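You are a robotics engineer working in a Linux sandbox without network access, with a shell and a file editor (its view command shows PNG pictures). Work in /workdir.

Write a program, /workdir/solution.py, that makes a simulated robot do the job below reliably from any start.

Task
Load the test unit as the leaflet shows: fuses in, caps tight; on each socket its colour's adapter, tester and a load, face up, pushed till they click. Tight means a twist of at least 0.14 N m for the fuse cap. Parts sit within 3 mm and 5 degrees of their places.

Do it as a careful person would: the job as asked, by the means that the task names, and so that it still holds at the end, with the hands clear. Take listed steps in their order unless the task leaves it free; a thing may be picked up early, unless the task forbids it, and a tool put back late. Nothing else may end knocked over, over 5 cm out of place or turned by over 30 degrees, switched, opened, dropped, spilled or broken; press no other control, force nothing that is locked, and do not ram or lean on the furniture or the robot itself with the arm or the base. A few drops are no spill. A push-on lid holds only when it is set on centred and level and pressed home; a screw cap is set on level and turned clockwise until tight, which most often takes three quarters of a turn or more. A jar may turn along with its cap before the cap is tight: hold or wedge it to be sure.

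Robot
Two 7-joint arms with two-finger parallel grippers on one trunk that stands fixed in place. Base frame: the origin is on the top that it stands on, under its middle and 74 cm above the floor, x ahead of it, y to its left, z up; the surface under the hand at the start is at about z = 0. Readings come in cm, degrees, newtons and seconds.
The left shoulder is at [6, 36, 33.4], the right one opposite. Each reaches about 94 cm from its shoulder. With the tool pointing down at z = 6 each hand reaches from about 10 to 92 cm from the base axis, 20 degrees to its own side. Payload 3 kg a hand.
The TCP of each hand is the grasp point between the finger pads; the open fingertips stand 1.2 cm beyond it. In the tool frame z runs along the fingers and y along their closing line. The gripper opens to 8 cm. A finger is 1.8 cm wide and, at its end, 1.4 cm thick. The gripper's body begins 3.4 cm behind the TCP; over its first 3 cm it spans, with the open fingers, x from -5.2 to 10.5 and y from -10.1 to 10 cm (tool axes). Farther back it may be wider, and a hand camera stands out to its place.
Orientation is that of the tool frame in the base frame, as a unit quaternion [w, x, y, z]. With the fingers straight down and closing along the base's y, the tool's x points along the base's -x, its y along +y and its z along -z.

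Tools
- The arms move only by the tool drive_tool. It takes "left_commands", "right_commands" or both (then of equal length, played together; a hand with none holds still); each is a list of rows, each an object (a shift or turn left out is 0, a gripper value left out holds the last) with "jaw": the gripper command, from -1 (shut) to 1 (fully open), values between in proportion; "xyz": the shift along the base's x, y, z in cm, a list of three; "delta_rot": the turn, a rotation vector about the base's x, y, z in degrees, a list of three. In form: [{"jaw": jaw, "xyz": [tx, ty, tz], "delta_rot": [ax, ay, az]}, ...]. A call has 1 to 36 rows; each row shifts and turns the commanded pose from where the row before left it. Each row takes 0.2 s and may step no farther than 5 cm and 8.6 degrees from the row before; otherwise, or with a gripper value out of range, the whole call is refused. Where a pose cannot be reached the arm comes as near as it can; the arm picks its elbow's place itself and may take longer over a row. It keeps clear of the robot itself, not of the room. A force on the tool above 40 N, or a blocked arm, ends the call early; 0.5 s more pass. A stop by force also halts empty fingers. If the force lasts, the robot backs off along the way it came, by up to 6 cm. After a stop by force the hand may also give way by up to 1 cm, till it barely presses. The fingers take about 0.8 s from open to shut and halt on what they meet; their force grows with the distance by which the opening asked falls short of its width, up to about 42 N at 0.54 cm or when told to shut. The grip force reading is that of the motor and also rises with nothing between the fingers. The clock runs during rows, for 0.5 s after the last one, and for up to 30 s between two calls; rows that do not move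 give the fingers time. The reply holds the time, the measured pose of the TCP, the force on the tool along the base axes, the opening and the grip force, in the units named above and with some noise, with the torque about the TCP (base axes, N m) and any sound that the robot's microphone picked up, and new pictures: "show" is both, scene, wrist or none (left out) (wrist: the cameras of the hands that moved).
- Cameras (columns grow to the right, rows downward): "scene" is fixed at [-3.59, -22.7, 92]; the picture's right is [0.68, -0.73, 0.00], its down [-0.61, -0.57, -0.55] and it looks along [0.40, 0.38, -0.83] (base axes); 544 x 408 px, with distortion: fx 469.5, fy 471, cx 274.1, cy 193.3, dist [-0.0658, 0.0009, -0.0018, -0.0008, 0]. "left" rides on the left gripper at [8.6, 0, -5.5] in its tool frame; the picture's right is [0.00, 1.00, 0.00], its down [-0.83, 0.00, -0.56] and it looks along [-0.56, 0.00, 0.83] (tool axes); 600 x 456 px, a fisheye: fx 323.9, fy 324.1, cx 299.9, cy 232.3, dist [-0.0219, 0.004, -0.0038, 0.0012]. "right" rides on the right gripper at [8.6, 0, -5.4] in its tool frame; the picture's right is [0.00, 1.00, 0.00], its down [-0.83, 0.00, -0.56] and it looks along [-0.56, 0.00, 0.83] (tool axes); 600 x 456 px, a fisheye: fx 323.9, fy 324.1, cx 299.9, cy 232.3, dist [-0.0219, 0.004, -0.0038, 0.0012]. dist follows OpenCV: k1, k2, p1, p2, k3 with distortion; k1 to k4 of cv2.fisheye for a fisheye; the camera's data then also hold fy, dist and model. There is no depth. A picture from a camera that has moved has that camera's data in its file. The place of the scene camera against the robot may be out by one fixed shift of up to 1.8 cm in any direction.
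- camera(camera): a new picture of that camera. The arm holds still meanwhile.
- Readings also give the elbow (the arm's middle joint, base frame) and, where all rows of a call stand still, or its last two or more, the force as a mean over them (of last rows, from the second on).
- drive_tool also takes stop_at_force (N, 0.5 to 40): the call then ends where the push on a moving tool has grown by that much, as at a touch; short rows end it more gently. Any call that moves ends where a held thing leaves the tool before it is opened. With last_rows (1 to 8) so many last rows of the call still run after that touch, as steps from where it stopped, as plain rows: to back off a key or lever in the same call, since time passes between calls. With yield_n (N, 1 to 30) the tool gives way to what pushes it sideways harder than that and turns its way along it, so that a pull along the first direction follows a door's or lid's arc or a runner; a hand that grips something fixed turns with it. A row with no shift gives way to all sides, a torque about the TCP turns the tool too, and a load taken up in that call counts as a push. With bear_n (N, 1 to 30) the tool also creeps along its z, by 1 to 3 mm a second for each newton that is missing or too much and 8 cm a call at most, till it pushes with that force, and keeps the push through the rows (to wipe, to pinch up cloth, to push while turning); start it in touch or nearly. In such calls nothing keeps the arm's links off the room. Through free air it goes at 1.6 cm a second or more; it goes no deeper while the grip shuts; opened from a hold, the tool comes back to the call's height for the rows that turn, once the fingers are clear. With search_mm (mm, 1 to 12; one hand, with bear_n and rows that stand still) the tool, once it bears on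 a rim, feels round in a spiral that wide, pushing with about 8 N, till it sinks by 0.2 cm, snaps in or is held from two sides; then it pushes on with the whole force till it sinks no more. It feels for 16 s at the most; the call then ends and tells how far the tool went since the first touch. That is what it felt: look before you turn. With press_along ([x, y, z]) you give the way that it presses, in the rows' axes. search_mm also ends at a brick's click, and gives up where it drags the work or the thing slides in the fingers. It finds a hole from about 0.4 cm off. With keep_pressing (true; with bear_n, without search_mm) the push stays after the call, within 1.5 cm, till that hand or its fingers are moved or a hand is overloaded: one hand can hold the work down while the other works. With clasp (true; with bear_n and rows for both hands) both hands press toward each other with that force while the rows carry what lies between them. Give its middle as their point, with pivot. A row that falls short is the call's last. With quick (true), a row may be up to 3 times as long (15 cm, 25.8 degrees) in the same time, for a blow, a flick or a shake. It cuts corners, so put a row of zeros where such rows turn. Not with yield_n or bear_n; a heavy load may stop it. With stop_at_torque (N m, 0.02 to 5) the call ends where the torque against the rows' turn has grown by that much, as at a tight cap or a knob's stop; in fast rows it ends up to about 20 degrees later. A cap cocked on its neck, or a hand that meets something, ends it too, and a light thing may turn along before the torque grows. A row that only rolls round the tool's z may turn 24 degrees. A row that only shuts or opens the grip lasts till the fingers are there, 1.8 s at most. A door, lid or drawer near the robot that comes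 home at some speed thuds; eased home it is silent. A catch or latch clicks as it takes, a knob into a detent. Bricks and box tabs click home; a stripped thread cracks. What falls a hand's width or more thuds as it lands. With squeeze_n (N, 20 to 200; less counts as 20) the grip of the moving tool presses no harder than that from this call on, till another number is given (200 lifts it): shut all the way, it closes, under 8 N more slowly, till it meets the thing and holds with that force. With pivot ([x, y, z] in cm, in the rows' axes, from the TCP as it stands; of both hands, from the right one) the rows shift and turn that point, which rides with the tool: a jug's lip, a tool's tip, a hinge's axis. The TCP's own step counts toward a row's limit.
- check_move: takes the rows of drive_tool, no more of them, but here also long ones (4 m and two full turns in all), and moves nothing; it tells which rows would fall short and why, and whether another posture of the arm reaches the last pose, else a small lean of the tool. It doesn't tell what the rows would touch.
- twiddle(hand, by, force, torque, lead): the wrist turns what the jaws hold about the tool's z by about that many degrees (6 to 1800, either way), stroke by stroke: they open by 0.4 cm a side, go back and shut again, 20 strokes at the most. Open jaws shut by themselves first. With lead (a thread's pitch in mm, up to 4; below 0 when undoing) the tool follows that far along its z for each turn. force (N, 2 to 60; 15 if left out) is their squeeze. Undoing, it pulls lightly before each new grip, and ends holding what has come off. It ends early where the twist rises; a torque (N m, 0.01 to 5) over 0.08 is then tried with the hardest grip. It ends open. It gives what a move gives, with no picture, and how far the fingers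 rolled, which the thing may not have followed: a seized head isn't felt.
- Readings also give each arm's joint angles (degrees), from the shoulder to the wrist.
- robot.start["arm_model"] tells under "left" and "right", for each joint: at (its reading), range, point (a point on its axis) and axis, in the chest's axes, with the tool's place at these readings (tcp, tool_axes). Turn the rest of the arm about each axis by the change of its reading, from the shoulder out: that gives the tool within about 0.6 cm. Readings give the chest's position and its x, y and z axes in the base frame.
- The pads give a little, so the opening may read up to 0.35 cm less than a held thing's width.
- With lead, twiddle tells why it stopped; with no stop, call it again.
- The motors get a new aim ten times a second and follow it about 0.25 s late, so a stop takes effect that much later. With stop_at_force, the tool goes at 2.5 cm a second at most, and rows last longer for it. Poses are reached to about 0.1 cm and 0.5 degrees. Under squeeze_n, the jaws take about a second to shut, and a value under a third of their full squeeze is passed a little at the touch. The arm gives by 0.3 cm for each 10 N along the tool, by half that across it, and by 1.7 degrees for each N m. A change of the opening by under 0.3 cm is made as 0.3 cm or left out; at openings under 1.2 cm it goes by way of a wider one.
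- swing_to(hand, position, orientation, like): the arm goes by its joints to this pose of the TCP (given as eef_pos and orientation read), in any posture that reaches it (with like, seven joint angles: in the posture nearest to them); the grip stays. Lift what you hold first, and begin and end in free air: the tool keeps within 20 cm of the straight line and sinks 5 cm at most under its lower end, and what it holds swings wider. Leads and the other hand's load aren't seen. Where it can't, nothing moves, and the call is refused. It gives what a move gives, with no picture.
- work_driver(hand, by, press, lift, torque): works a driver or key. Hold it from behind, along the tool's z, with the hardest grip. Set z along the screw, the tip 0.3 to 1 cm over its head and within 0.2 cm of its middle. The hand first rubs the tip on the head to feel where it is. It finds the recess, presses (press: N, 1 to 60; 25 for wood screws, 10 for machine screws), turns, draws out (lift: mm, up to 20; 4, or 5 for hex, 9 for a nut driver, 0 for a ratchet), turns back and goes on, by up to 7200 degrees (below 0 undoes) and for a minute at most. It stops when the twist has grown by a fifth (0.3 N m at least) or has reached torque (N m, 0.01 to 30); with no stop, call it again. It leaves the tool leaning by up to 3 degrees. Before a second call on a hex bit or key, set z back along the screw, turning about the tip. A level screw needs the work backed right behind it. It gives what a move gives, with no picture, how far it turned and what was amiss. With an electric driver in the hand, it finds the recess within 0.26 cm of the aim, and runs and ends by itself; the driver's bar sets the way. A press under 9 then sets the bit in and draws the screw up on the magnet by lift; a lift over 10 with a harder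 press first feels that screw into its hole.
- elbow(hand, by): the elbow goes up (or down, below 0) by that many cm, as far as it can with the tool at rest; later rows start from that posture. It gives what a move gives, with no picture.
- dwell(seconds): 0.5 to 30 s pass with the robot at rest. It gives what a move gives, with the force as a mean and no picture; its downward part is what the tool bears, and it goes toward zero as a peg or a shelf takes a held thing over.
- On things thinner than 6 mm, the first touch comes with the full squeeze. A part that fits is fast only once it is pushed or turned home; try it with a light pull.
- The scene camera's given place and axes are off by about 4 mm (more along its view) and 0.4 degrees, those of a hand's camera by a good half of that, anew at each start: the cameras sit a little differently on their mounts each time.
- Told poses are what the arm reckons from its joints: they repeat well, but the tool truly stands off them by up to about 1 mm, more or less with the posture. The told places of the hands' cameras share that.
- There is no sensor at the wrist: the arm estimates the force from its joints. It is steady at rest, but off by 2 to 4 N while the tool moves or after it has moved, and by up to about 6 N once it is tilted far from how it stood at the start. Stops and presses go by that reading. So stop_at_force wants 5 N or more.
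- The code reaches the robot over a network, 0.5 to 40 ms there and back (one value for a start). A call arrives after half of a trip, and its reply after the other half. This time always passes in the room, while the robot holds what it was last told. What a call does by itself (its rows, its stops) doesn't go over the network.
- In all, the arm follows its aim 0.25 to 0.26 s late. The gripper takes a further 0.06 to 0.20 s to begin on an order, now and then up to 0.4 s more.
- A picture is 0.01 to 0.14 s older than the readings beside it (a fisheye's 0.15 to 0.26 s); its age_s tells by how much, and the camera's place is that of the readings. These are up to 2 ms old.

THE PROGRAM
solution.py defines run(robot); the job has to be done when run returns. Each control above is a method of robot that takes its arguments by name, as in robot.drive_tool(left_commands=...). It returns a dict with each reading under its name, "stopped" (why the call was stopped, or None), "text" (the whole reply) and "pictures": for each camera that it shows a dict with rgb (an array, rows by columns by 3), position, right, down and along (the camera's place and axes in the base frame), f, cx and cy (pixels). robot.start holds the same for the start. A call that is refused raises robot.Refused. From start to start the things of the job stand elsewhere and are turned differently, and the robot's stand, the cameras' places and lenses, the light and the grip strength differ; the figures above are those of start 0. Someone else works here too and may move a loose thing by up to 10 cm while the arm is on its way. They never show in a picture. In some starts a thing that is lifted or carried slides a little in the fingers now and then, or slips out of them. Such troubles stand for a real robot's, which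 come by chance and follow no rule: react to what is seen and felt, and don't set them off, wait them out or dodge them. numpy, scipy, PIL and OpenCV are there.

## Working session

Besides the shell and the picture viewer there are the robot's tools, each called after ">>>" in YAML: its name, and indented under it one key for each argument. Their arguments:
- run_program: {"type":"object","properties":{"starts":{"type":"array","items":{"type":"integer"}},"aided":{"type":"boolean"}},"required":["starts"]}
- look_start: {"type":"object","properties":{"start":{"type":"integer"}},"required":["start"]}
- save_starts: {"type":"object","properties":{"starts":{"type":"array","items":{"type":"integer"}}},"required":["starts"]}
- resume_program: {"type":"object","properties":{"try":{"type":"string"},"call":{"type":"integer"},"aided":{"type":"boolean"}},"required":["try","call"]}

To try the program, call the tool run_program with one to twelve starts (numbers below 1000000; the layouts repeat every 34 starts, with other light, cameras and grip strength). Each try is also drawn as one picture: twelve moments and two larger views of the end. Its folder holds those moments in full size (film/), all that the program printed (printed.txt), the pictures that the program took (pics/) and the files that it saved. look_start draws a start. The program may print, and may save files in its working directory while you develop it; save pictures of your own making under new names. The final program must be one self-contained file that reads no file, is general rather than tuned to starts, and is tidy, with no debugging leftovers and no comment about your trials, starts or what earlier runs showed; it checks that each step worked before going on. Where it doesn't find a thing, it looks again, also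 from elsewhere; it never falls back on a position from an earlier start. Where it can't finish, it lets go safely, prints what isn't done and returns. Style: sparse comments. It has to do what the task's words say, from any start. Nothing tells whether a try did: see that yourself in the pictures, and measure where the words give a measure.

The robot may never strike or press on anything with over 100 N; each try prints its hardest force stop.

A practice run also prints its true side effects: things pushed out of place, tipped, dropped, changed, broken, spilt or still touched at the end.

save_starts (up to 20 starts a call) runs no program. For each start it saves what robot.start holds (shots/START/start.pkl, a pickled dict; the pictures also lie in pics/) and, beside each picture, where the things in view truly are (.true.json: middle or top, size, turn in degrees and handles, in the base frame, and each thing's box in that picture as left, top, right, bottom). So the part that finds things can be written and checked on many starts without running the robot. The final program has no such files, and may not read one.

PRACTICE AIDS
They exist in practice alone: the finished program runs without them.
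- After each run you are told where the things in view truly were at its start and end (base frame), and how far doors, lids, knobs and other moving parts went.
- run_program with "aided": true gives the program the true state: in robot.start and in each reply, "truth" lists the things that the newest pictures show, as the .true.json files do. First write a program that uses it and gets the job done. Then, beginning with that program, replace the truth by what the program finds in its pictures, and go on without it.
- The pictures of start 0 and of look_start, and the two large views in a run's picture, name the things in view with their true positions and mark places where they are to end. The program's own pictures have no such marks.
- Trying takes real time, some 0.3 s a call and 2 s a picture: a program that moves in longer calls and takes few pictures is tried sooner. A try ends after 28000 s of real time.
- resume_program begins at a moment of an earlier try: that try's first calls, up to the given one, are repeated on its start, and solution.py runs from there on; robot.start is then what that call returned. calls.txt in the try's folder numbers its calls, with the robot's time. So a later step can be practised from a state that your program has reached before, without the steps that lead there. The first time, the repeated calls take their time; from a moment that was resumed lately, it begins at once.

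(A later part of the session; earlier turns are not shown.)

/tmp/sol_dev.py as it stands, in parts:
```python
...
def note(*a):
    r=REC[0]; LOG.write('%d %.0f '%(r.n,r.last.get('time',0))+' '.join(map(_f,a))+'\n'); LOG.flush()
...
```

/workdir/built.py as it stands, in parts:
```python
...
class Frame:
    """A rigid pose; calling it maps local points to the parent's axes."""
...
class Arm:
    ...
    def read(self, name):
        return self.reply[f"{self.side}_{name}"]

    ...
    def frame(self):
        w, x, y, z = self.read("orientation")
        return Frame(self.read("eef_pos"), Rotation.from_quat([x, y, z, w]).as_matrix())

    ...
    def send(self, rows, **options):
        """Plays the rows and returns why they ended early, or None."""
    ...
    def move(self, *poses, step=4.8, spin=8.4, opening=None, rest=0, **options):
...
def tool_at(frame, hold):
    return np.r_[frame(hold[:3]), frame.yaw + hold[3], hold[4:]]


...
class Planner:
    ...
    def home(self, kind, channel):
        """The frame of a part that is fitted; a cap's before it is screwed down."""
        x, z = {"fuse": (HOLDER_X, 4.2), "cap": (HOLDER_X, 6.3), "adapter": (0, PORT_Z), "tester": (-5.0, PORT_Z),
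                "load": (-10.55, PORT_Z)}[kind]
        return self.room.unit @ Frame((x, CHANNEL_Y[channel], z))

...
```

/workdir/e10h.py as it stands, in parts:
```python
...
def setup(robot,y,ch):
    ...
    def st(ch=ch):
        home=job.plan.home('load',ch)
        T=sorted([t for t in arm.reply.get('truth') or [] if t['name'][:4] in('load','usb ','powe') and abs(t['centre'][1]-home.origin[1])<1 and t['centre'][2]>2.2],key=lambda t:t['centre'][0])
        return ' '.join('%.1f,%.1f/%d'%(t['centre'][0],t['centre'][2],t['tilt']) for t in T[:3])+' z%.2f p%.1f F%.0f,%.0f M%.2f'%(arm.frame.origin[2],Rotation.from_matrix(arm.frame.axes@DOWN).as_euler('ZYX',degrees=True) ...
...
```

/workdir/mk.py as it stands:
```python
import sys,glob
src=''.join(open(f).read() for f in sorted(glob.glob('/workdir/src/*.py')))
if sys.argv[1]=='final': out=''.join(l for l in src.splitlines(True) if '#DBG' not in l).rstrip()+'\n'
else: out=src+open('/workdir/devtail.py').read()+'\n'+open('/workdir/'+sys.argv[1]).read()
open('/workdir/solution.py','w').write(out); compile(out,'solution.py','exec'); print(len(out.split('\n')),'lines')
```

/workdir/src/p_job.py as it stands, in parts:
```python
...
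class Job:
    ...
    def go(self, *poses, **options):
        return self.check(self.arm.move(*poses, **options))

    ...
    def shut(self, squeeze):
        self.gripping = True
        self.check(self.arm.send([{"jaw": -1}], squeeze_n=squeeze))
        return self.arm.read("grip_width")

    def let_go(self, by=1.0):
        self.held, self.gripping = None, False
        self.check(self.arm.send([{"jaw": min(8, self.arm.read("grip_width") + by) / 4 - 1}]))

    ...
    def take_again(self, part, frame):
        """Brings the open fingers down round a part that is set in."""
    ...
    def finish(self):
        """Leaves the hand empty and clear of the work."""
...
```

```bash
cd /workdir; cat runs/051_start109/log.txt | cut -c1-330
```

```text
20 1558 cal [45.22 -19.85 0] 0.05 0.60
23 1565 sight 1.00 [-0.08 -0.11 -0.03] -0.04
25 1567 sight 1.00 [-0.13 -0.12 -0.01] -0.07
25 1567 seen load 0.88 -0.17 2.91 OFF
25 1567 EXP start 32.8,3.0/91 37.7,3.1/91 43.3,3.2/90 z12.45 p20.0 F-2,-0 M-0.34
30 1575 shut 2.77 -2.37 0.50
30 1575 EXP taken [-2.37 0 0.5 0 15 0] 32.8,3.0/91 37.7,3.1/91 43.3,3.2/90 z3.36 p12.1 F0,0 M-0.10
31 1577 EXP push 32.8,2.8/92 37.7,3.0/92 43.3,3.2/91 z3.19 p12.9 F-24,2 M-0.21
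32 1578 EXP line 32.8,3.4/89 37.7,3.3/89 43.3,3.2/90 z3.76 p15.1 F-13,-4 M0.20
33 1580 EXP free 32.8,2.9/92 37.7,3.1/92 43.3,3.2/90 z3.74 p15.2 F0,-0 M0.01
34 1581 EXP up 32.8,2.9/92 37.7,3.1/92 43.3,3.2/90 z13.31 p14.0 F-1,0 M-0.16
36 1582 sight 0.80 [-0.06 -0.12 0.03] -0.06
38 1583 sight 0.82 [-0.13 -0.1 -0.04] -0.07
38 1583 seen load 0.88 -0.17 2.80 OFF
38 1583 EXP start 32.8,2.9/92 37.7,3.1/92 43.3,3.2/90 z12.64 p15.1 F-3,-1 M-0.37
43 1591 shut 2.77 -2.38 0.47
43 1591 EXP taken [-2.38 0 0.47 0 15 0] 32.8,2.9/92 37.7,3.1/92 43.3,3.2/90 z3.27 p10.8 F-2,-0 M-0.18
44 1594 EXP push 32.8,2.8/92 37.7,3.0/93 43.3,3.2/91 z3.13 p11.3 F-25,3 M-0.34
45 1594 EXP line 32.8,3.4/89 37.7,3.3/89 43.3,3.2/90 z3.80 p14.8 F-12,-4 M0.06
46 1596 EXP free 32.8,2.9/92 37.7,3.1/92 43.3,3.2/90 z3.76 p14.8 F0,-1 M-0.03
47 1597 EXP up 32.8,2.9/92 37.7,3.1/92 43.3,3.2/90 z13.18 p14.1 F-2,-1 M-0.31
56 1610 EXP fast 0.00 32.8,2.9/92 37.7,3.1/92 43.3,3.2/90 z3.60 p15.1 F-0,-0 M-0.21 | 32.8,2.7/92 37.7,3.0/93 43.3,3.2/91 z3.42 p16.1 F-23,1 M-0.29 | 32.8,3.0/93 37.7,3.1/91 43.3,3.2/90 z3.65 p15.1 F-14,-3 M-0.16 |  | 32.8,2.9/93 37.7,3.1/92 43.3,3.2/90 z3.62 p15.2 F-2,-1 M-0.31
61 1617 EXP fast 0.15 32.8,2.9/93 37.7,3.1/92 43.3,3.2/90 z3.82 p14.1 F-2,-0 M-0.26 | 32.8,2.7/92 37.7,2.9/94 43.3,3.2/91 z3.61 p15.2 F-25,2 M-0.10 | 32.8,2.9/93 37.7,3.1/92 43.3,3.2/90 z3.79 p14.9 F-16,-2 M0.00 |  | 32.8,2.8/93 37.7,3.0/92 43.3,3.2/91 z3.78 p14.9 F-1,-0 M-0.22
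66 1623 EXP fast 0.30 32.8,2.8/93 37.7,3.0/92 43.3,3.2/91 z3.80 p14.2 F-1,-1 M-0.20 | 32.8,2.6/93 37.7,2.9/94 43.3,3.1/91 z3.57 p14.9 F-25,2 M-0.25 | 32.8,3.0/92 37.7,3.1/91 43.3,3.2/90 z3.91 p15.1 F-16,-2 M-0.01 |  | 32.8,2.9/92 37.7,3.1/92 43.3,3.2/91 z3.88 p15.1 F-2,-0 M-0.26
71 1630 EXP fast 0.50 32.8,2.9/92 37.7,3.1/92 43.3,3.2/91 z3.80 p14.1 F-2,-0 M-0.27 | 32.8,2.8/92 37.7,3.0/93 43.3,3.2/91 z3.65 p14.9 F-25,2 M-0.15 | 32.8,3.2/90 37.7,3.2/90 43.3,3.2/90 z4.14 p15.2 F-14,-3 M0.02 |  | 32.8,3.0/91 37.7,3.1/91 43.3,3.2/91 z4.10 p15.3 F-1,-1 M-0.21
77 1637 EXP slow 0.00 32.8,3.0/91 37.7,3.1/91 43.3,3.2/91 z3.79 p13.8 F-2,-1 M-0.24 | 32.8,2.9/91 37.7,3.0/92 43.3,3.2/91 z3.61 p14.8 F-24,2 M-0.32 | 32.8,3.0/91 37.7,3.1/91 43.3,3.2/91 z3.75 p14.9 F-16,-0 M-0.23 | 32.8,2.9/91 37.7,3.1/91 43.3,3.2/91 z3.75 p14.8 F-2,-1 M-0.29 g1 w0.09 | 32.8,2.9/91 37.7,3.1/91 43.3,3.2/91 z3.75 
83 1645 EXP slow 0.15 32.8,2.9/91 37.7,3.1/91 43.3,3.2/91 z3.76 p14.3 F-1,-0 M-0.22 | 32.8,2.7/93 37.7,2.9/93 43.3,3.1/91 z3.48 p15.4 F-25,2 M0.01 | 32.8,3.0/92 37.7,3.1/91 43.3,3.2/90 z3.83 p15.1 F-15,-2 M0.20 | 32.8,2.9/92 37.7,3.0/92 43.3,3.2/91 z3.80 p15.2 F-0,-1 M0.01 g2 w0.06 | 32.8,2.8/92 37.7,3.0/92 43.3,3.2/91 z3.80 p15
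89 1653 EXP slow 0.30 32.8,2.8/92 37.7,3.0/92 43.3,3.2/91 z3.86 p13.8 F-2,-2 M-0.17 | 32.8,2.7/92 37.7,2.9/93 43.3,3.1/91 z3.65 p14.8 F-26,1 M-0.21 | 32.8,2.9/92 37.7,3.1/92 43.3,3.2/90 z3.94 p14.9 F-16,-3 M0.06 | 32.8,2.8/92 37.7,3.0/92 43.3,3.1/91 z3.92 p15.1 F-2,-1 M-0.20 g1 w0.11 | 32.8,2.8/92 37.7,3.0/92 43.3,3.1/91 z3.92 p
95 1660 EXP slow 0.50 32.8,2.8/92 37.7,3.0/92 43.3,3.1/91 z3.83 p14.1 F-1,-2 M-0.05 | 32.8,2.6/93 37.7,2.9/94 43.3,3.1/91 z3.56 p15.1 F-26,2 M0.04 | 32.8,3.1/91 37.7,3.2/90 43.3,3.2/90 z4.13 p15.1 F-14,-2 M0.05 | 32.8,2.9/92 37.7,3.1/91 43.3,3.2/91 z4.09 p15.2 F-1,-0 M-0.20 g0 w0.11 | 32.8,2.9/92 37.7,3.0/91 43.3,3.2/91 z4.08 p1
100 1667 EXP eased 0.00 32.8,2.9/92 37.7,3.0/91 43.3,3.2/91 z3.87 p14.0 F-0,-0 M-0.15 | 32.8,2.6/93 37.7,2.9/93 43.3,3.1/91 z3.61 p15.1 F-24,2 M-0.10 | 32.8,2.8/93 37.7,3.0/92 43.3,3.2/90 z3.77 p14.5 F-10,-1 M-0.07 |  | 32.7,2.7/94 37.7,3.0/93 43.3,3.1/91 z3.77 p14.6 F-2,-1 M-0.26
105 1673 EXP eased 0.15 32.7,2.7/94 37.7,3.0/93 43.3,3.1/91 z3.79 p14.1 F-1,-1 M-0.17 | 32.8,2.5/93 37.7,2.8/95 43.3,3.1/92 z3.54 p15.2 F-26,2 M0.01 | 32.8,2.9/94 37.7,3.1/92 43.3,3.2/90 z3.94 p14.7 F-8,-4 M0.10 |  | 32.7,2.5/95 37.6,2.9/94 43.3,3.1/92 z3.91 p14.8 F-0,-2 M-0.13
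110 1680 EXP eased 0.30 32.7,2.5/95 37.6,2.9/94 43.3,3.1/92 z3.76 p14.2 F-1,-1 M-0.16 | 32.8,2.3/94 37.6,2.7/95 43.3,3.1/92 z3.57 p15.2 F-25,2 M-0.11 | 32.7,2.8/94 37.6,3.1/93 43.3,3.2/90 z3.98 p14.9 F-10,-3 M0.00 |  | 32.7,2.4/95 37.6,2.8/95 43.3,3.1/92 z3.95 p15.1 F-1,-2 M-0.11
115 1686 EXP eased 0.50 32.7,2.4/95 37.6,2.8/95 43.3,3.1/92 z3.81 p14.1 F-2,-1 M-0.25 | 37.6,2.7/96 43.3,3.1/92 z3.57 p15.2 F-24,1 M-0.27 | 32.7,2.8/95 37.6,3.1/93 43.3,3.2/90 z4.21 p14.6 F-9,-4 M-0.01 |  | 32.7,2.3/97 37.6,2.8/95 43.3,3.1/92 z4.17 p14.8 F-2,-2 M-0.27
117 1688 PRINT end t=1688.5 cpu=5 calls=117
```

```bash
cd /workdir; cp e10h.py e12.py; cat >> e12.py <<'E'
def main(robot):
    ch=2; job,arm,st=setup(robot,-20,ch); part=job.room.fitted['load',ch]; home=job.plan.home('load',ch); part.lean=15
    arm.send([{'jaw':-0.05}])
    hold,opening=job.take_again(part,home); start=tool_at(home@Frame((-0.8,0,-0.1)),hold)
    def spoil():
        job.go(start+(0.6,0,0,0,0,0),rest=1); w=job.shut(200); job.go(start+(0.6,0,-0.25,0,0,0),rest=1); job.let_go(); return w
    w=spoil(); note('EXP w',w,st())
    for slope in (0,4,8):
        for short in (0.05,0.12,0.2):
            if slope or short>0.05: spoil()
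            s=st()
            for rep in range(2):
                job.go(start,rest=1)
                arm.send([{'jaw':(w-short)/4-1},{},{}]); g='g%.0f w%.2f'%(arm.read('grasp_force'),arm.read('grip_width'))
                stopped=arm.move(start+(2.2,0,2.2*math.tan(math.radians(slope)),0,0,0),step=0.4,stop_at_force=30); b=st()
                job.let_go(); note('EXP',slope,short,s,'|',g,bool(stopped),'x%.2f'%(arm.frame.origin[0]-start[0]),b,'|',st()); s=''
    job.finish()
E
python3 mk.py e12.py; grep EXP runs/*/log.txt | grep -v 051_ | grep -v 050_ | cut -c1-200 | head -30
```

```text
1717 lines
runs/044_start0/log.txt:154 226 EXP 0 0.05 32.8,3.0/91 37.7,3.1/91 F-26,4 | 32.8,3.1/91 37.7,3.1/91 F-22,1 | 32.8,3.0/91 37.7,3.1/91 F0,1
runs/044_start0/log.txt:159 233 EXP 0 0.13 32.8,3.0/91 37.7,3.1/91 F-24,3 | 32.8,3.1/91 37.7,3.1/90 F-23,1 | 32.8,3.1/91 37.7,3.1/91 F-0,1
runs/044_start0/log.txt:164 239 EXP 0 0.20 32.8,3.0/90 37.7,3.1/91 F-24,4 | 32.8,3.2/90 37.7,3.2/90 F-22,1 | 32.8,3.1/90 37.7,3.2/90 F-1,0
runs/044_start0/log.txt:169 246 EXP 0 0.30 32.8,3.1/90 37.7,3.1/91 F-26,3 | 32.8,3.2/90 37.7,3.2/90 F-23,-1 | 32.8,3.1/90 37.7,3.1/91 F-0,0
runs/044_start0/log.txt:174 252 EXP 0 0.45 32.8,3.0/90 37.7,3.1/91 F-27,3 | 32.8,3.3/89 37.7,3.2/89 F-22,-2 | 32.8,3.0/91 37.7,3.1/91 F-0,-0
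runs/044_start0/log.txt:179 258 EXP 0.30 0.05 32.8,2.9/91 37.7,3.0/92 F-25,4 | 32.8,2.9/91 37.7,3.1/92 F-15,3 | 32.8,3.0/91 37.7,3.1/92 F-1,0
runs/044_start0/log.txt:184 265 EXP 0.30 0.13 32.8,2.9/91 37.7,3.1/92 F-24,4 | 32.8,3.1/91 37.7,3.2/90 F-15,-1 | 32.8,3.1/91 37.7,3.1/91 F-2,1
runs/044_start0/log.txt:189 271 EXP 0.30 0.20 32.8,3.0/90 37.7,3.1/91 F-24,2 | 32.8,3.2/90 37.7,3.2/90 F-16,-1 | 32.8,3.1/90 37.7,3.1/90 F-2,-0
runs/044_start0/log.txt:194 278 EXP 0.30 0.30 32.8,3.0/90 37.7,3.1/91 F-25,3 | 32.8,3.3/90 37.7,3.2/89 F-12,-3 | 32.8,3.1/91 37.7,3.1/91 F-0,-0
runs/044_start0/log.txt:199 284 EXP 0.30 0.45 32.8,3.0/91 37.7,3.1/91 F-24,4 | 32.8,3.3/90 37.7,3.2/89 F-12,-4 | 32.8,3.1/91 37.7,3.1/91 F-1,-1
runs/044_start0/log.txt:204 291 EXP 0 0.05 32.8,3.0/90 37.7,3.1/91 F-24,3 | 32.8,3.0/90 37.7,3.1/91 F-27,2 | 32.8,3.1/91 37.7,3.1/91 F-1,-1
runs/044_start0/log.txt:209 297 EXP 0 0.13 32.8,3.0/90 37.7,3.1/91 F-24,3 | 32.8,3.2/90 37.7,3.2/90 F-26,0 | 32.8,3.1/90 37.7,3.2/90 F-0,-1
runs/044_start0/log.txt:214 303 EXP 0 0.20 32.8,3.1/90 37.7,3.1/90 F-24,2 | 32.8,3.2/90 37.7,3.2/90 F-24,-1 | 32.8,3.1/91 37.7,3.1/91 F-0,0
runs/044_start0/log.txt:219 310 EXP 0 0.30 32.8,3.0/90 37.7,3.1/91 F-24,4 | 32.8,3.2/90 37.7,3.2/90 F-23,-1 | 32.8,3.1/91 37.7,3.1/91 F-0,-0
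runs/044_start0/log.txt:224 316 EXP 0 0.45 32.8,3.1/90 37.7,3.1/91 F-24,2 | 32.8,3.3/90 37.7,3.2/89 F-23,-3 | 32.8,3.0/91 37.7,3.1/91 F-1,0
runs/044_start0/log.txt:229 323 EXP 0.30 0.05 32.8,3.0/91 37.7,3.1/91 F-24,4 | 32.8,3.0/91 37.7,3.1/91 F-15,3 | 32.8,3.0/91 37.7,3.1/91 F-1,1
runs/044_start0/log.txt:234 329 EXP 0.30 0.13 32.8,3.0/91 37.7,3.1/91 F-24,3 | 32.8,3.1/91 37.7,3.2/90 F-12,-2 | 32.8,3.0/91 37.7,3.1/91 F-0,0
runs/044_start0/log.txt:239 335 EXP 0.30 0.20 32.8,3.0/91 37.7,3.1/91 F-24,3 | 32.8,3.2/90 37.7,3.2/90 F-17,0 | 32.8,3.1/90 37.7,3.2/90 F-1,1
runs/044_start0/log.txt:244 342 EXP 0.30 0.30 32.8,3.0/90 37.7,3.1/91 F-27,4 | 32.8,3.3/90 37.7,3.3/89 F-13,-3 | 32.8,3.1/91 37.7,3.1/91 F-1,1
runs/044_start0/log.txt:249 348 EXP 0.30 0.45 32.8,3.0/91 37.7,3.1/91 F-25,4 | 32.8,3.2/90 37.7,3.2/90 F-10,-2 | 32.8,3.1/91 37.7,3.1/90 F-1,-0
runs/046_start9/log.txt:65 110 PRINT EXP adapter 4 True False 43.3,3.2/90 F-24,0
runs/046_start9/log.txt:147 223 PRINT EXP tester 3 True False 37.7,3.2/90 43.3,3.2/90 F-16,-1
runs/046_start9/log.txt:210 305 PRINT EXP tester 5 False False 35.9,3.1/85 43.3,3.1/92 F-0,-2
runs/046_start9/log.txt:274 384 PRINT EXP load 3 True False 37.7,3.2/90 43.3,3.2/90 F-15,-0
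runs/046_start9/log.txt:341 463 PRINT EXP load 4.50 False False 36.0,2.7/85 43.3,3.1/91 F-1,-2
runs/046_start9/log.txt:400 536 PRINT EXP load 6 False False 36.0,2.5/84 43.3,3.1/91 F1,0
runs/046_start9/log.txt:459 606 PRINT EXP load -4 False False 36.1,3.6/94 43.3,3.2/90 F-1,-3
```

>>> resume_program:
  try: "048_start109"
  call: 1084
  aided: true

```text
start 109: the program ran to its end; ended at 1705 s after 135 calls; force stops 0; side effects: none; picture: runs/052_start109/film.png
truly, at the start (base frame, cm): cartridge fuse middle [47.7, 7.5, 1.9], turned 14.0 degrees; cartridge fuse middle [26.3, -31.8, 1.9], turned 138.0 degrees; cartridge fuse middle [43.6, -26.4, 1.9], turned 72.0 degrees; power adapter middle [38.8, 0.5, 1.6], turned -85.0 degrees; usb tester middle [20.1, -49.2, 0.8], turned -80.0 degrees; load resistor middle [22.0, -43.9, 1.0], turned -79.0 degrees; fuse cap middle [22.2, -37.4, 1.4], turned -33.0 degrees; power adapter middle [28.6, 0.0, 1.6], turned -94.0 degrees; usb tester middle [33.6, -27.8, 0.8], turned -78.0 degrees; load resistor middle [37.5, -52.6, 1.0], turned -109.0 degrees; fuse cap middle [28.7, -52.4, 1.4], turned -69.0 degrees; power adapter middle [38.4, 7.0, 1.6], turned -87.0 degrees; usb tester middle [31.0, -42.9, 0.8], turned -76.0 degrees; load resistor middle [43.4, -41.2, 1.0], turned -75.0 degrees; fuse cap middle [54.2, 12.5, 1.4], turned -6.0 degrees; power adapter middle [29.5, 6.4, 1.6], turned -92.0 degrees
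truly, at the end (base frame, cm): power adapter middle [43.3, -8.7, 3.2], turned -90.0 degrees; usb tester middle [37.7, -8.7, 3.2], turned -90.0 degrees; load resistor middle [32.8, -23.7, 2.9], turned -90.0 degrees; fuse cap middle [49.7, -31.2, 7.2], turned -49.0 degrees; power adapter middle [43.3, -16.2, 3.2], turned -90.0 degrees; usb tester middle [37.7, -16.2, 3.1], turned -90.0 degrees; load resistor middle [32.8, -8.7, 3.1], turned -90.0 degrees; fuse cap middle [49.7, -23.7, 7.2], turned -52.0 degrees; power adapter middle [43.3, -23.8, 3.1], turned -90.0 degrees; usb tester middle [37.7, -23.7, 3.0], turned -90.0 degrees; load resistor middle [32.8, -31.2, 3.1], turned -90.0 degrees; fuse cap middle [49.7, -8.7, 7.2], turned 53.0 degrees; power adapter middle [43.3, -31.2, 3.2], turned -90.0 degrees; usb tester middle [37.7, -31.2, 3.1], turned -90.0 degrees; load resistor middle [32.8, -16.2, 3.1], turned -90.0 degrees; fuse cap middle [49.7, -16.2, 7.2], turned -124.0 degrees
end t=1704.8 cpu=4 calls=135
```

```bash
cd /workdir; cat runs/052_start109/log.txt | cut -c1-300 | sed 's/ p1[0-9]\.[0-9]//g'
```

```text
20 1558 cal [45.23 -19.95 0] 0.06 0.64
29 1574 EXP w 2.77 32.8,2.9/92 37.7,3.0/92 43.3,3.2/91 z3.38 F-2,-0 M-0.20
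33 1579 EXP 0 0.05 32.8,2.9/92 37.7,3.0/92 43.3,3.2/91 z3.38 F-2,-0 M-0.20 | g3 w2.79 False x2.23 32.8,2.9/92 37.7,3.0/92 43.3,3.2/91 z3.48 F-3,-1 M0.07 | 32.8,2.9/92 37.7,3.0/92 43.3,3.2/91 z3.55 F0,-1 M-0.01
37 1584 EXP 0 0.05  | g3 w2.79 False x2.26 32.8,2.9/92 37.7,3.0/92 43.3,3.2/91 z3.49 F-5,-0 M-0.32 | 32.8,2.9/92 37.7,3.0/92 43.3,3.2/91 z3.56 F-2,0 M-0.27
45 1593 EXP 0 0.12 32.8,2.7/92 37.7,3.0/93 43.3,3.1/91 z3.30 F-2,-0 M-0.17 | g4 w2.79 False x2.26 32.8,2.8/92 37.7,3.0/92 43.3,3.1/91 z3.55 F-6,0 M-0.35 | 32.8,2.8/92 37.7,3.0/92 43.3,3.1/91 z3.55 F-3,1 M-0.35
49 1599 EXP 0 0.12  | g4 w2.79 False x1.93 32.8,2.8/92 37.7,3.0/92 43.3,3.1/91 z3.51 F-7,-1 M-0.19 | 32.8,2.8/92 37.7,3.0/92 43.3,3.1/91 z3.51 F-1,-1 M-0.17
57 1608 EXP 0 0.20 32.7,2.6/93 37.6,2.9/93 43.3,3.1/92 z3.36 F-1,-0 M-0.22 | g6 w2.79 False x1.84 32.8,2.7/92 37.7,2.9/92 43.3,3.1/92 z3.52 F-10,-0 M-0.27 | 32.8,2.7/92 37.7,2.9/92 43.3,3.1/92 z3.52 F-3,-0 M-0.30
61 1613 EXP 0 0.20  | g6 w2.79 False x1.80 32.8,2.7/92 37.7,2.9/92 43.3,3.1/92 z3.50 F-11,1 M-0.26 | 32.8,2.7/92 37.7,2.9/92 43.3,3.1/92 z3.50 F-3,1 M-0.28
69 1623 EXP 4 0.05 32.7,2.6/93 37.6,2.9/93 43.3,3.1/92 z3.44 F-1,-1 M-0.02 | g3 w2.79 False x2.23 32.8,2.7/93 37.7,2.9/93 43.3,3.1/92 z3.68 F-6,0 M-0.31 | 32.8,2.7/93 37.7,2.9/93 43.3,3.1/92 z3.67 F-3,-1 M-0.33
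73 1628 EXP 4 0.05  | g2 w2.79 False x2.12 32.8,2.7/92 37.7,2.9/92 43.3,3.1/92 z3.68 F-5,-1 M-0.32 | 32.8,2.7/92 37.7,2.9/92 43.3,3.1/92 z3.73 F-1,-0 M-0.32
81 1637 EXP 4 0.12 32.7,2.5/93 37.6,2.8/94 43.3,3.1/92 z3.30 F-1,1 M-0.27 | g4 w2.79 False x2.18 32.8,2.6/93 37.6,2.9/93 43.3,3.1/92 z3.67 F-6,1 M-0.28 | 32.8,2.6/93 37.6,2.9/93 43.3,3.1/92 z3.70 F-2,1 M-0.37
85 1643 EXP 4 0.12  | g6 w2.79 False x2.00 32.8,2.8/92 37.7,2.9/92 43.3,3.1/92 z3.65 F-6,-1 M-0.05 | 32.8,2.8/92 37.7,2.9/92 43.3,3.1/92 z3.64 F-1,-0 M-0.10
93 1652 EXP 4 0.20 32.7,2.5/93 37.6,2.8/94 43.3,3.1/92 z3.27 F-1,-2 M0.00 | g6 w2.79 False x1.96 32.8,2.7/92 37.7,2.9/92 43.3,3.1/92 z3.63 F-9,-1 M-0.15 | 32.8,2.7/92 37.7,2.9/92 43.3,3.1/92 z3.63 F-2,-2 M-0.19
97 1658 EXP 4 0.20  | g8 w2.79 False x1.85 32.8,2.8/92 37.7,3.0/92 43.3,3.1/92 z3.65 F-7,0 M-0.02 | 32.8,2.8/92 37.7,3.0/92 43.3,3.1/92 z3.64 F-0,0 M-0.05
105 1668 EXP 8 0.05 32.7,2.6/93 37.6,2.8/94 43.3,3.1/92 z3.27 F-1,-1 M-0.13 | g3 w2.79 False x2.23 32.8,2.6/93 37.6,2.9/93 43.3,3.1/92 z3.84 F-4,0 M-0.25 | 32.8,2.6/93 37.6,2.9/93 43.3,3.1/92 z3.95 F-2,0 M-0.27
109 1673 EXP 8 0.05  | g2 w2.79 False x2.18 32.8,2.7/93 37.7,2.9/93 43.3,3.1/92 z3.82 F-3,-3 M-0.29 | 32.8,2.7/93 37.7,2.9/92 43.3,3.1/92 z3.86 F-1,-2 M-0.11
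117 1682 EXP 8 0.12 32.7,2.6/93 37.6,2.9/94 43.3,3.1/92 z3.36 F-1,-1 M-0.15 | g4 w2.79 False x2.27 32.8,2.8/92 37.7,2.9/92 43.3,3.1/92 z3.84 F-6,0 M-0.33 | 32.8,2.7/92 37.7,2.9/92 43.3,3.1/92 z3.94 F-3,1 M-0.35
121 1687 EXP 8 0.12  | g5 w2.79 False x1.95 32.8,2.8/92 37.7,3.0/92 43.3,3.1/92 z3.76 F-8,-2 M-0.21 | 32.8,2.8/92 37.7,3.0/92 43.3,3.1/92 z3.76 F-2,-2 M-0.26
129 1696 EXP 8 0.20 32.8,2.7/92 37.7,2.9/93 43.3,3.1/92 z3.33 F-0,-0 M-0.06 | g6 w2.79 False x1.87 32.8,2.9/91 37.7,3.0/91 43.3,3.1/91 z3.81 F-9,1 M-0.25 | 32.8,2.9/92 37.7,3.0/92 43.3,3.1/91 z3.81 F-1,1 M-0.28
133 1702 EXP 8 0.20  | g8 w2.79 False x1.84 32.8,2.9/91 37.7,3.0/91 43.3,3.1/91 z3.79 F-9,-1 M-0.03 | 32.8,2.9/91 37.7,3.0/91 43.3,3.1/91 z3.79 F-0,-1 M-0.05
135 1705 PRINT end t=1704.8 cpu=4 calls=135
```

```bash
cd /workdir; cp e10h.py e12.py; cat >> e12.py <<'E'
def main(robot):
    ch=2; job,arm,st=setup(robot,-20,ch); part=job.room.fitted['load',ch]; home=job.plan.home('load',ch); part.lean=15
    arm.send([{'jaw':-0.05}])
    hold,opening=job.take_again(part,home); start=tool_at(home@Frame((-0.8,0,-0.1)),hold)
    def spoil():
        job.go(start+(0.6,0,0,0,0,0),rest=1); w=job.shut(200); job.go(start+(0.6,0,-0.25,0,0,0),rest=1); job.let_go(); return w
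    w=2.77
    for slope in (8,4,12):
        for short in (None,0.3,0.42):
            spoil()
            s=st()
            for rep in range(2):
                job.go(start,rest=1)
                if short: arm.send([{'jaw':(w-short)/4-1},{},{}],squeeze_n=200)
                else: job.shut(20)
                g='g%.0f w%.2f'%(arm.read('grasp_force'),arm.read('grip_width'))
                stopped=arm.move(start+(2.6,0,2.6*math.tan(math.radians(slope)),0,0,0),step=0.4,stop_at_force=33); b=st()
                job.let_go(); note('EXP',slope,short,s,'|',g,stopped and stopped[:20],'x%.2f'%(arm.frame.origin[0]-start[0]),b,'|',st()); s=''
    job.finish()
E
python3 mk.py e12.py
```

```text
1719 lines
```

>>> resume_program:
  try: "048_start109"
  call: 1084
  aided: true

```text
start 109: the program ran to its end; ended at 1714 s after 135 calls; force stops 0; side effects: none; picture: runs/053_start109/film.png
truly, at the start (base frame, cm): cartridge fuse middle [47.7, 7.5, 1.9], turned 14.0 degrees; cartridge fuse middle [26.3, -31.8, 1.9], turned 138.0 degrees; cartridge fuse middle [43.6, -26.4, 1.9], turned 72.0 degrees; power adapter middle [38.8, 0.5, 1.6], turned -85.0 degrees; usb tester middle [20.1, -49.2, 0.8], turned -80.0 degrees; load resistor middle [22.0, -43.9, 1.0], turned -79.0 degrees; fuse cap middle [22.2, -37.4, 1.4], turned -33.0 degrees; power adapter middle [28.6, 0.0, 1.6], turned -94.0 degrees; usb tester middle [33.6, -27.8, 0.8], turned -78.0 degrees; load resistor middle [37.5, -52.6, 1.0], turned -109.0 degrees; fuse cap middle [28.7, -52.4, 1.4], turned -69.0 degrees; power adapter middle [38.4, 7.0, 1.6], turned -87.0 degrees; usb tester middle [31.0, -42.9, 0.8], turned -76.0 degrees; load resistor middle [43.4, -41.2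, 1.0], turned -75.0 degrees; fuse cap middle [54.2, 12.5, 1.4], turned -6.0 degrees; power adapter middle [29.5, 6.4, 1.6], turned -92.0 degrees
truly, at the end (base frame, cm): power adapter middle [43.3, -8.7, 3.2], turned -90.0 degrees; usb tester middle [37.7, -8.7, 3.2], turned -90.0 degrees; load resistor middle [32.8, -23.7, 3.1], turned -90.0 degrees; fuse cap middle [49.7, -31.2, 7.2], turned -49.0 degrees; power adapter middle [43.3, -16.2, 3.2], turned -90.0 degrees; usb tester middle [37.7, -16.2, 3.1], turned -90.0 degrees; load resistor middle [32.8, -8.7, 3.1], turned -90.0 degrees; fuse cap middle [49.7, -23.7, 7.2], turned -52.0 degrees; power adapter middle [43.3, -23.7, 3.2], turned -90.0 degrees; usb tester middle [37.7, -23.7, 3.1], turned -90.0 degrees; load resistor middle [32.8, -31.2, 3.1], turned -90.0 degrees; fuse cap middle [49.7, -8.7, 7.2], turned 53.0 degrees; power adapter middle [43.3, -31.2, 3.2], turned -90.0 degrees; usb tester middle [37.7, -31.2, 3.1], turned -90.0 degrees; load resistor middle [32.8, -16.2, 3.1], turned -90.0 degrees; fuse cap middle [49.7, -16.2, 7.2], turned -124.0 degrees
end t=1713.8 cpu=4 calls=135
```

```bash
cd /workdir; cat runs/053_start109/log.txt | cut -c1-300 | sed 's/ p1[0-9]\.[0-9]//g'
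```

```text
20 1558 cal [45.23 -19.87 0] 0.08 0.60
33 1580 EXP 8 None 32.7,2.7/92 37.7,2.9/93 43.3,3.1/91 z3.24 F-1,0 M-0.22 | g16 w2.77 None x1.94 32.8,3.0/91 37.7,3.1/91 43.3,3.2/91 z3.72 F-16,-1 M0.03 | 32.8,3.0/91 37.7,3.1/91 43.3,3.2/91 z3.72 F-0,-2 M-0.06
37 1586 EXP 8 None  | g16 w2.77 None x1.91 32.8,3.1/90 37.7,3.1/91 43.3,3.2/90 z3.69 F-20,2 M-0.31 | 32.8,3.1/91 37.7,3.1/91 43.3,3.2/90 z3.69 F-2,0 M-0.34
45 1595 EXP 8 0.30 32.8,2.9/91 37.7,3.0/92 43.3,3.2/91 z3.30 F-2,-1 M-0.17 | g11 w2.79 None x2.19 32.8,3.1/91 37.7,3.1/90 43.3,3.2/90 z3.85 F-12,-1 M-0.08 | 32.8,3.1/91 37.7,3.1/91 43.3,3.2/91 z3.85 F-1,-0 M-0.16
49 1602 EXP 8 0.30  | g11 w2.79 None x2.28 32.8,3.1/90 37.7,3.2/90 43.3,3.2/90 z3.81 F-10,-2 M-0.18 | 32.8,3.1/90 37.7,3.1/90 43.3,3.2/90 z3.81 F-1,-2 M-0.20
57 1611 EXP 8 0.42 32.8,2.8/91 37.7,3.0/92 43.3,3.1/91 z3.34 F-1,-0 M-0.19 | g15 w2.77 None x1.99 32.8,3.1/90 37.7,3.2/90 43.3,3.2/90 z3.79 F-16,1 M0.07 | 32.8,3.1/90 37.7,3.2/90 43.3,3.2/90 z3.80 F0,1 M-0.01
61 1617 EXP 8 0.42  | g16 w2.77 None x2.04 32.8,3.2/89 37.7,3.2/90 43.3,3.2/90 z3.79 F-14,-0 M-0.13 | 32.8,3.2/90 37.7,3.2/90 43.3,3.2/90 z3.78 F-1,-0 M-0.15
69 1627 EXP 4 None 32.8,2.8/91 37.7,3.0/92 43.3,3.1/91 z3.28 F-1,1 M-0.15 | g16 w2.77 None x1.93 32.8,2.8/92 37.7,3.0/92 43.3,3.1/91 z3.53 F-18,1 M-0.21 | 32.8,2.8/92 37.7,3.0/92 43.3,3.1/91 z3.53 F-2,0 M-0.23
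73 1633 EXP 4 None  | g16 w2.77 None x1.88 32.8,2.8/92 37.7,3.0/92 43.3,3.1/92 z3.52 F-19,3 M-0.26 | 32.8,2.8/92 37.7,3.0/92 43.3,3.1/92 z3.52 F-3,2 M-0.34
81 1642 EXP 4 0.30 32.7,2.6/93 37.6,2.9/93 43.3,3.1/92 z3.40 F-1,1 M-0.23 | g10 w2.79 None x2.17 32.8,2.8/92 37.7,2.9/92 43.3,3.1/92 z3.61 F-12,1 M-0.14 | 32.8,2.8/92 37.7,2.9/92 43.3,3.1/92 z3.61 F-1,0 M-0.21
85 1648 EXP 4 0.30  | g10 w2.77 None x2.13 32.8,2.8/92 37.7,3.0/92 43.3,3.1/91 z3.62 F-14,0 M-0.29 | 32.8,2.8/92 37.7,3.0/92 43.3,3.1/91 z3.62 F-3,-0 M-0.30
93 1658 EXP 4 0.42 32.7,2.6/92 37.6,2.9/93 43.3,3.1/92 z3.33 F-2,-1 M-0.12 | g16 w2.77 None x1.98 32.8,2.8/92 37.7,2.9/92 43.3,3.1/92 z3.57 F-15,-1 M-0.07 | 32.8,2.8/92 37.7,2.9/92 43.3,3.1/92 z3.56 F-1,-1 M-0.16
97 1664 EXP 4 0.42  | g16 w2.77 None x2.02 32.8,2.8/92 37.7,3.0/92 43.3,3.1/92 z3.52 F-15,-1 M-0.05 | 32.8,2.8/92 37.7,3.0/92 43.3,3.1/92 z3.51 F-0,-1 M-0.09
105 1673 EXP 12 None 32.8,2.7/93 37.7,2.9/93 43.3,3.1/92 z3.39 F-1,-1 M-0.23 | g16 w2.77 None x1.91 32.8,3.1/91 37.7,3.1/91 43.3,3.2/90 z3.96 F-17,-2 M0.06 | 32.8,3.1/91 37.7,3.1/91 43.3,3.2/90 z3.97 F-0,-3 M-0.03
109 1679 EXP 12 None  | g16 w2.77 None x1.99 32.8,3.3/89 37.7,3.2/89 43.3,3.2/90 z3.95 F-18,-2 M-0.12 | 32.8,3.1/90 37.7,3.2/91 43.3,3.2/90 z3.93 F-1,-2 M-0.07
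117 1689 EXP 12 0.30 32.8,3.0/91 37.7,3.1/91 43.3,3.2/91 z3.33 F-2,0 M-0.30 | g11 w2.79 None x2.14 32.8,3.3/89 37.7,3.2/89 43.3,3.2/90 z3.99 F-12,-1 M-0.17 | 32.8,3.1/91 37.7,3.1/91 43.3,3.2/90 z3.98 F-1,-0 M-0.18
121 1695 EXP 12 0.30  | g11 w2.77 None x2.16 32.8,3.3/89 37.7,3.2/89 43.3,3.2/90 z3.96 F-12,-2 M-0.09 | 32.8,3.1/91 37.7,3.1/91 43.3,3.2/90 z3.95 F-1,-1 M-0.12
129 1705 EXP 12 0.42 32.8,2.9/91 37.7,3.0/92 43.3,3.2/91 z3.37 F-2,-1 M-0.23 | g16 w2.77 None x2.04 32.8,3.2/89 37.7,3.2/90 43.3,3.2/90 z3.94 F-15,-1 M-0.15 | 32.8,3.1/90 37.7,3.2/90 43.3,3.2/90 z3.93 F-2,-0 M-0.21
133 1712 EXP 12 0.42  | g16 w2.79 None x2.07 32.8,3.3/89 37.7,3.2/89 43.3,3.2/90 z3.96 F-13,-4 M0.05 | 32.8,3.1/91 37.7,3.1/91 43.3,3.2/90 z3.95 F-0,-2 M0.02
135 1714 PRINT end t=1713.8 cpu=4 calls=135
```

```bash
cd /workdir; cat src/e_room.py | sed -n 1,114p
```

```text
def height_map(views, xs, ys):
    """How high things stand on the table: at a thing's own height, its edges fall together in all views."""
    def sights(z):
        points = np.float32(grid(xs, ys, [z])[:, :, 0])
        for view in views:
            pixels, near = view.pixel(points), 1100 / ((points - view.camera.origin) ** 2).sum(-1)
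            yield pixels, np.float32(cv2.erode(np.uint8(view.sees(pixels)), np.ones((3, 3))) * np.minimum(1, near ** 2))

    levels, layers = np.arange(0, 13, 0.6), []
    best = [np.zeros(view.free.shape, np.float32) for view in views]
    for z in levels:
        seen, total, alone = list(sights(z)), 0, 0
        for view, (pixels, weight) in zip(views, seen):
            image = np.log(cv2.GaussianBlur(view.sample(view.rgb, pixels), (0, 0), 0.7) + 25)
            slope = np.dstack([cv2.Sobel(image, -1, 1, 0), cv2.Sobel(image, -1, 0, 1)])
            slope *= (weight / np.sqrt((slope ** 2).sum(2) + 1))[..., None]
            total, alone = total + slope, alone + (slope ** 2).sum(2)
        pairs = sum(weight for _, weight in seen) ** 2 - sum(weight ** 2 for _, weight in seen)
        layers.append(cv2.GaussianBlur(((total ** 2).sum(2) - alone) / (pairs + 0.3), (0, 0), 1))
        for image, (pixels, weight) in zip(best, seen):
            some = (weight > 0) & (layers[-1] > 0.1)
            np.maximum.at(image, tuple(np.int32(pixels[some] + 0.5).T[::-1]), layers[-1][some])
    best, height = [cv2.dilate(image, np.ones((3, 3))) for image in best], np.zeros(layers[0].shape)
    for z, layer in zip(levels, layers):
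        seen = list(sights(z))
        rival = sum(weight * View.sample(image, pixels) for image, (pixels, weight) in zip(best, seen))
        height[layer > np.maximum(0.35, 0.9 * rival / (sum(weight for _, weight in seen) + 1e-3))] = z
    return height


@functools.cache
def hand_points(opening):
    finger = skin((-0.9, 0, -3.4), (0.9, 1.4, 1.2), 0.4)
    finger[:, 1] += opening / 2 + 0.58 * (-0.6 - finger[:, 2]).clip(0)
    body = [skin(low, high, 0.8 if high[2] > -5 else 1.7) for low, high in hand_boxes(opening)[4:]]
    wrist = [np.insert(circle(4.8), 2, z, 1) for z in np.arange(-26, -10, 2)]
    return np.vstack([finger, finger * (1, -1, 1), *body, *wrist])


def risk(gaps):
    return np.sum(12 * np.exp(-gaps.clip(0) / 0.12) + 2 * np.exp(-gaps / 0.5) + 0.3 * np.exp(-gaps / 2))


class Room:
    """What the hand has to keep clear of: the parts, and a distance field of all that stays where it is."""
    CELL = np.array([0.35, 0.35, 0.7])

    def __init__(self, unit, arms):
        self.unit, self.loose, self.fitted = unit, [], {}
        self.low = unit.origin + (-48, -54, 0)
        self.xs, self.ys, self.zs = map(np.arange, self.low, unit.origin + (26, 54, 37), self.CELL)
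        self.table = grid(self.xs, self.ys, [0]).reshape(-1, 3)
        slope = unit @ Frame((6.5, 0, 0), turn("y", 31))
        boxes = [(unit, (0, -13.95, 0), (2, 13.95, 5.35)), (unit, (2, -15.5, 0), (8.4, 15.5, 5.85)),  # the unit
                 (unit, (9, -22.3, 0), (30, 22.3, 5.8)), (slope, (0, -21.7, 6.5), (30, 21.7, 37)),  # its leaflet
                 (slope, (0.9, -90, 0), (30, -38.7, 37)), (slope, (0.5, 43.7, 0), (30, 90, 37)),  # the stands beside it
                 (Frame(), (-6.5, -6.5, 0), (6.5, 6.5, 4), 6.5), (Frame(), (-4, -4, 0), (4, 4, 90), 4)]  # the post
        boxes += [(Frame.flat(*arm.shoulder[:2]), (-7.3, -7.3, 0), (7.3, 7.3, 40), 7.3) for arm in arms]
        self.fixed = np.array([np.float32(np.min([box_distance(self.table + (0, 0, z), *box) for box in boxes], 0))
                               for z in self.zs]).T.reshape(len(self.xs), len(self.ys), -1)
        self.field, self.bare = self.fixed.copy(), None

    @property
    def parts(self):
        return self.loose + list(self.fitted.values())

    def map_clutter(self, views):
        """Maps what stands on the table besides the known things, and how far the table is bare."""
        height = height_map(views, self.xs, self.ys)
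        bare = plan_view(views, "bare", self.table.reshape(*height.shape, 3)) > 0.6
        known = self.fixed[:, :, 3] < 2.5
        for part in self.parts:
            known |= part.distance(self.table + (0, 0, part.middle[2])).reshape(bare.shape) < 1.2
        self.bare = ndimage.distance_transform_edt(ndimage.binary_closing(bare | known, iterations=2), self.CELL[0])
        height[bare | known | (height < 1)] = 0
        for top, least in ((8, 150), (3.3, 40)):  # small, tall patches are mismatches
            patches = ndimage.label(height > top)[0]
            height[(patches > 0) & (np.bincount(patches.ravel())[patches] < least)] = 0
        height = ndimage.rank_filter(height, -5, 3)
        self.field[:] = self.fixed
        for top in np.unique(height)[1:]:
            beside = ndimage.distance_transform_edt(height < top, self.CELL[0]) - 0.5 - ramp(top, 3.3, 5)
            for level, z in enumerate(self.zs):
                distance = np.hypot(beside.clip(0), z - top - 0.2) if z > top + 0.2 else beside
                self.field[:, :, level] = np.minimum(self.field[:, :, level], distance)

    def has_place_for(self, part):
        """Whether a part that seems to be there would stand free of the unit and the other parts."""
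        middle = part.middle[None]
        gap = ndimage.map_coordinates(self.fixed, self.cells(middle), order=1, mode="nearest")[0]
        gaps = [other.distance(middle * (1, 1, 0) + (0, 0, other.middle[2]))[0] for other in self.parts]
        x, y, _ = self.unit.local(part.middle)
        at_sockets = part.kind == "fuse" and abs(x) < 1.7 and abs(y) < 15
        return (gap > 0 or at_sockets) and min(gaps, default=1) > 0.3

    def cells(self, points):
        return ((points - self.low) / self.CELL).T

    def clearance(self, points):
        return ndimage.map_coordinates(self.field, self.cells(points), order=1, mode="nearest")

    def is_clear(self, pose):
        return self.clearance(Frame.tool(pose)(hand_points(8.0))).min() > 1

    def gaps(self, points, parts):
        """The least distance of the points to the things that stay, and to each part that is near."""
        gaps, points = [self.clearance(points).min() - 0.1], points[points[:, 2] < 11]
        for part in parts if len(points) else ():
            near = abs(points - part.middle).max(1) < 6
            if near.any():
                gaps.append(part.distance(points[near]).min())
        return np.array(gaps)
```

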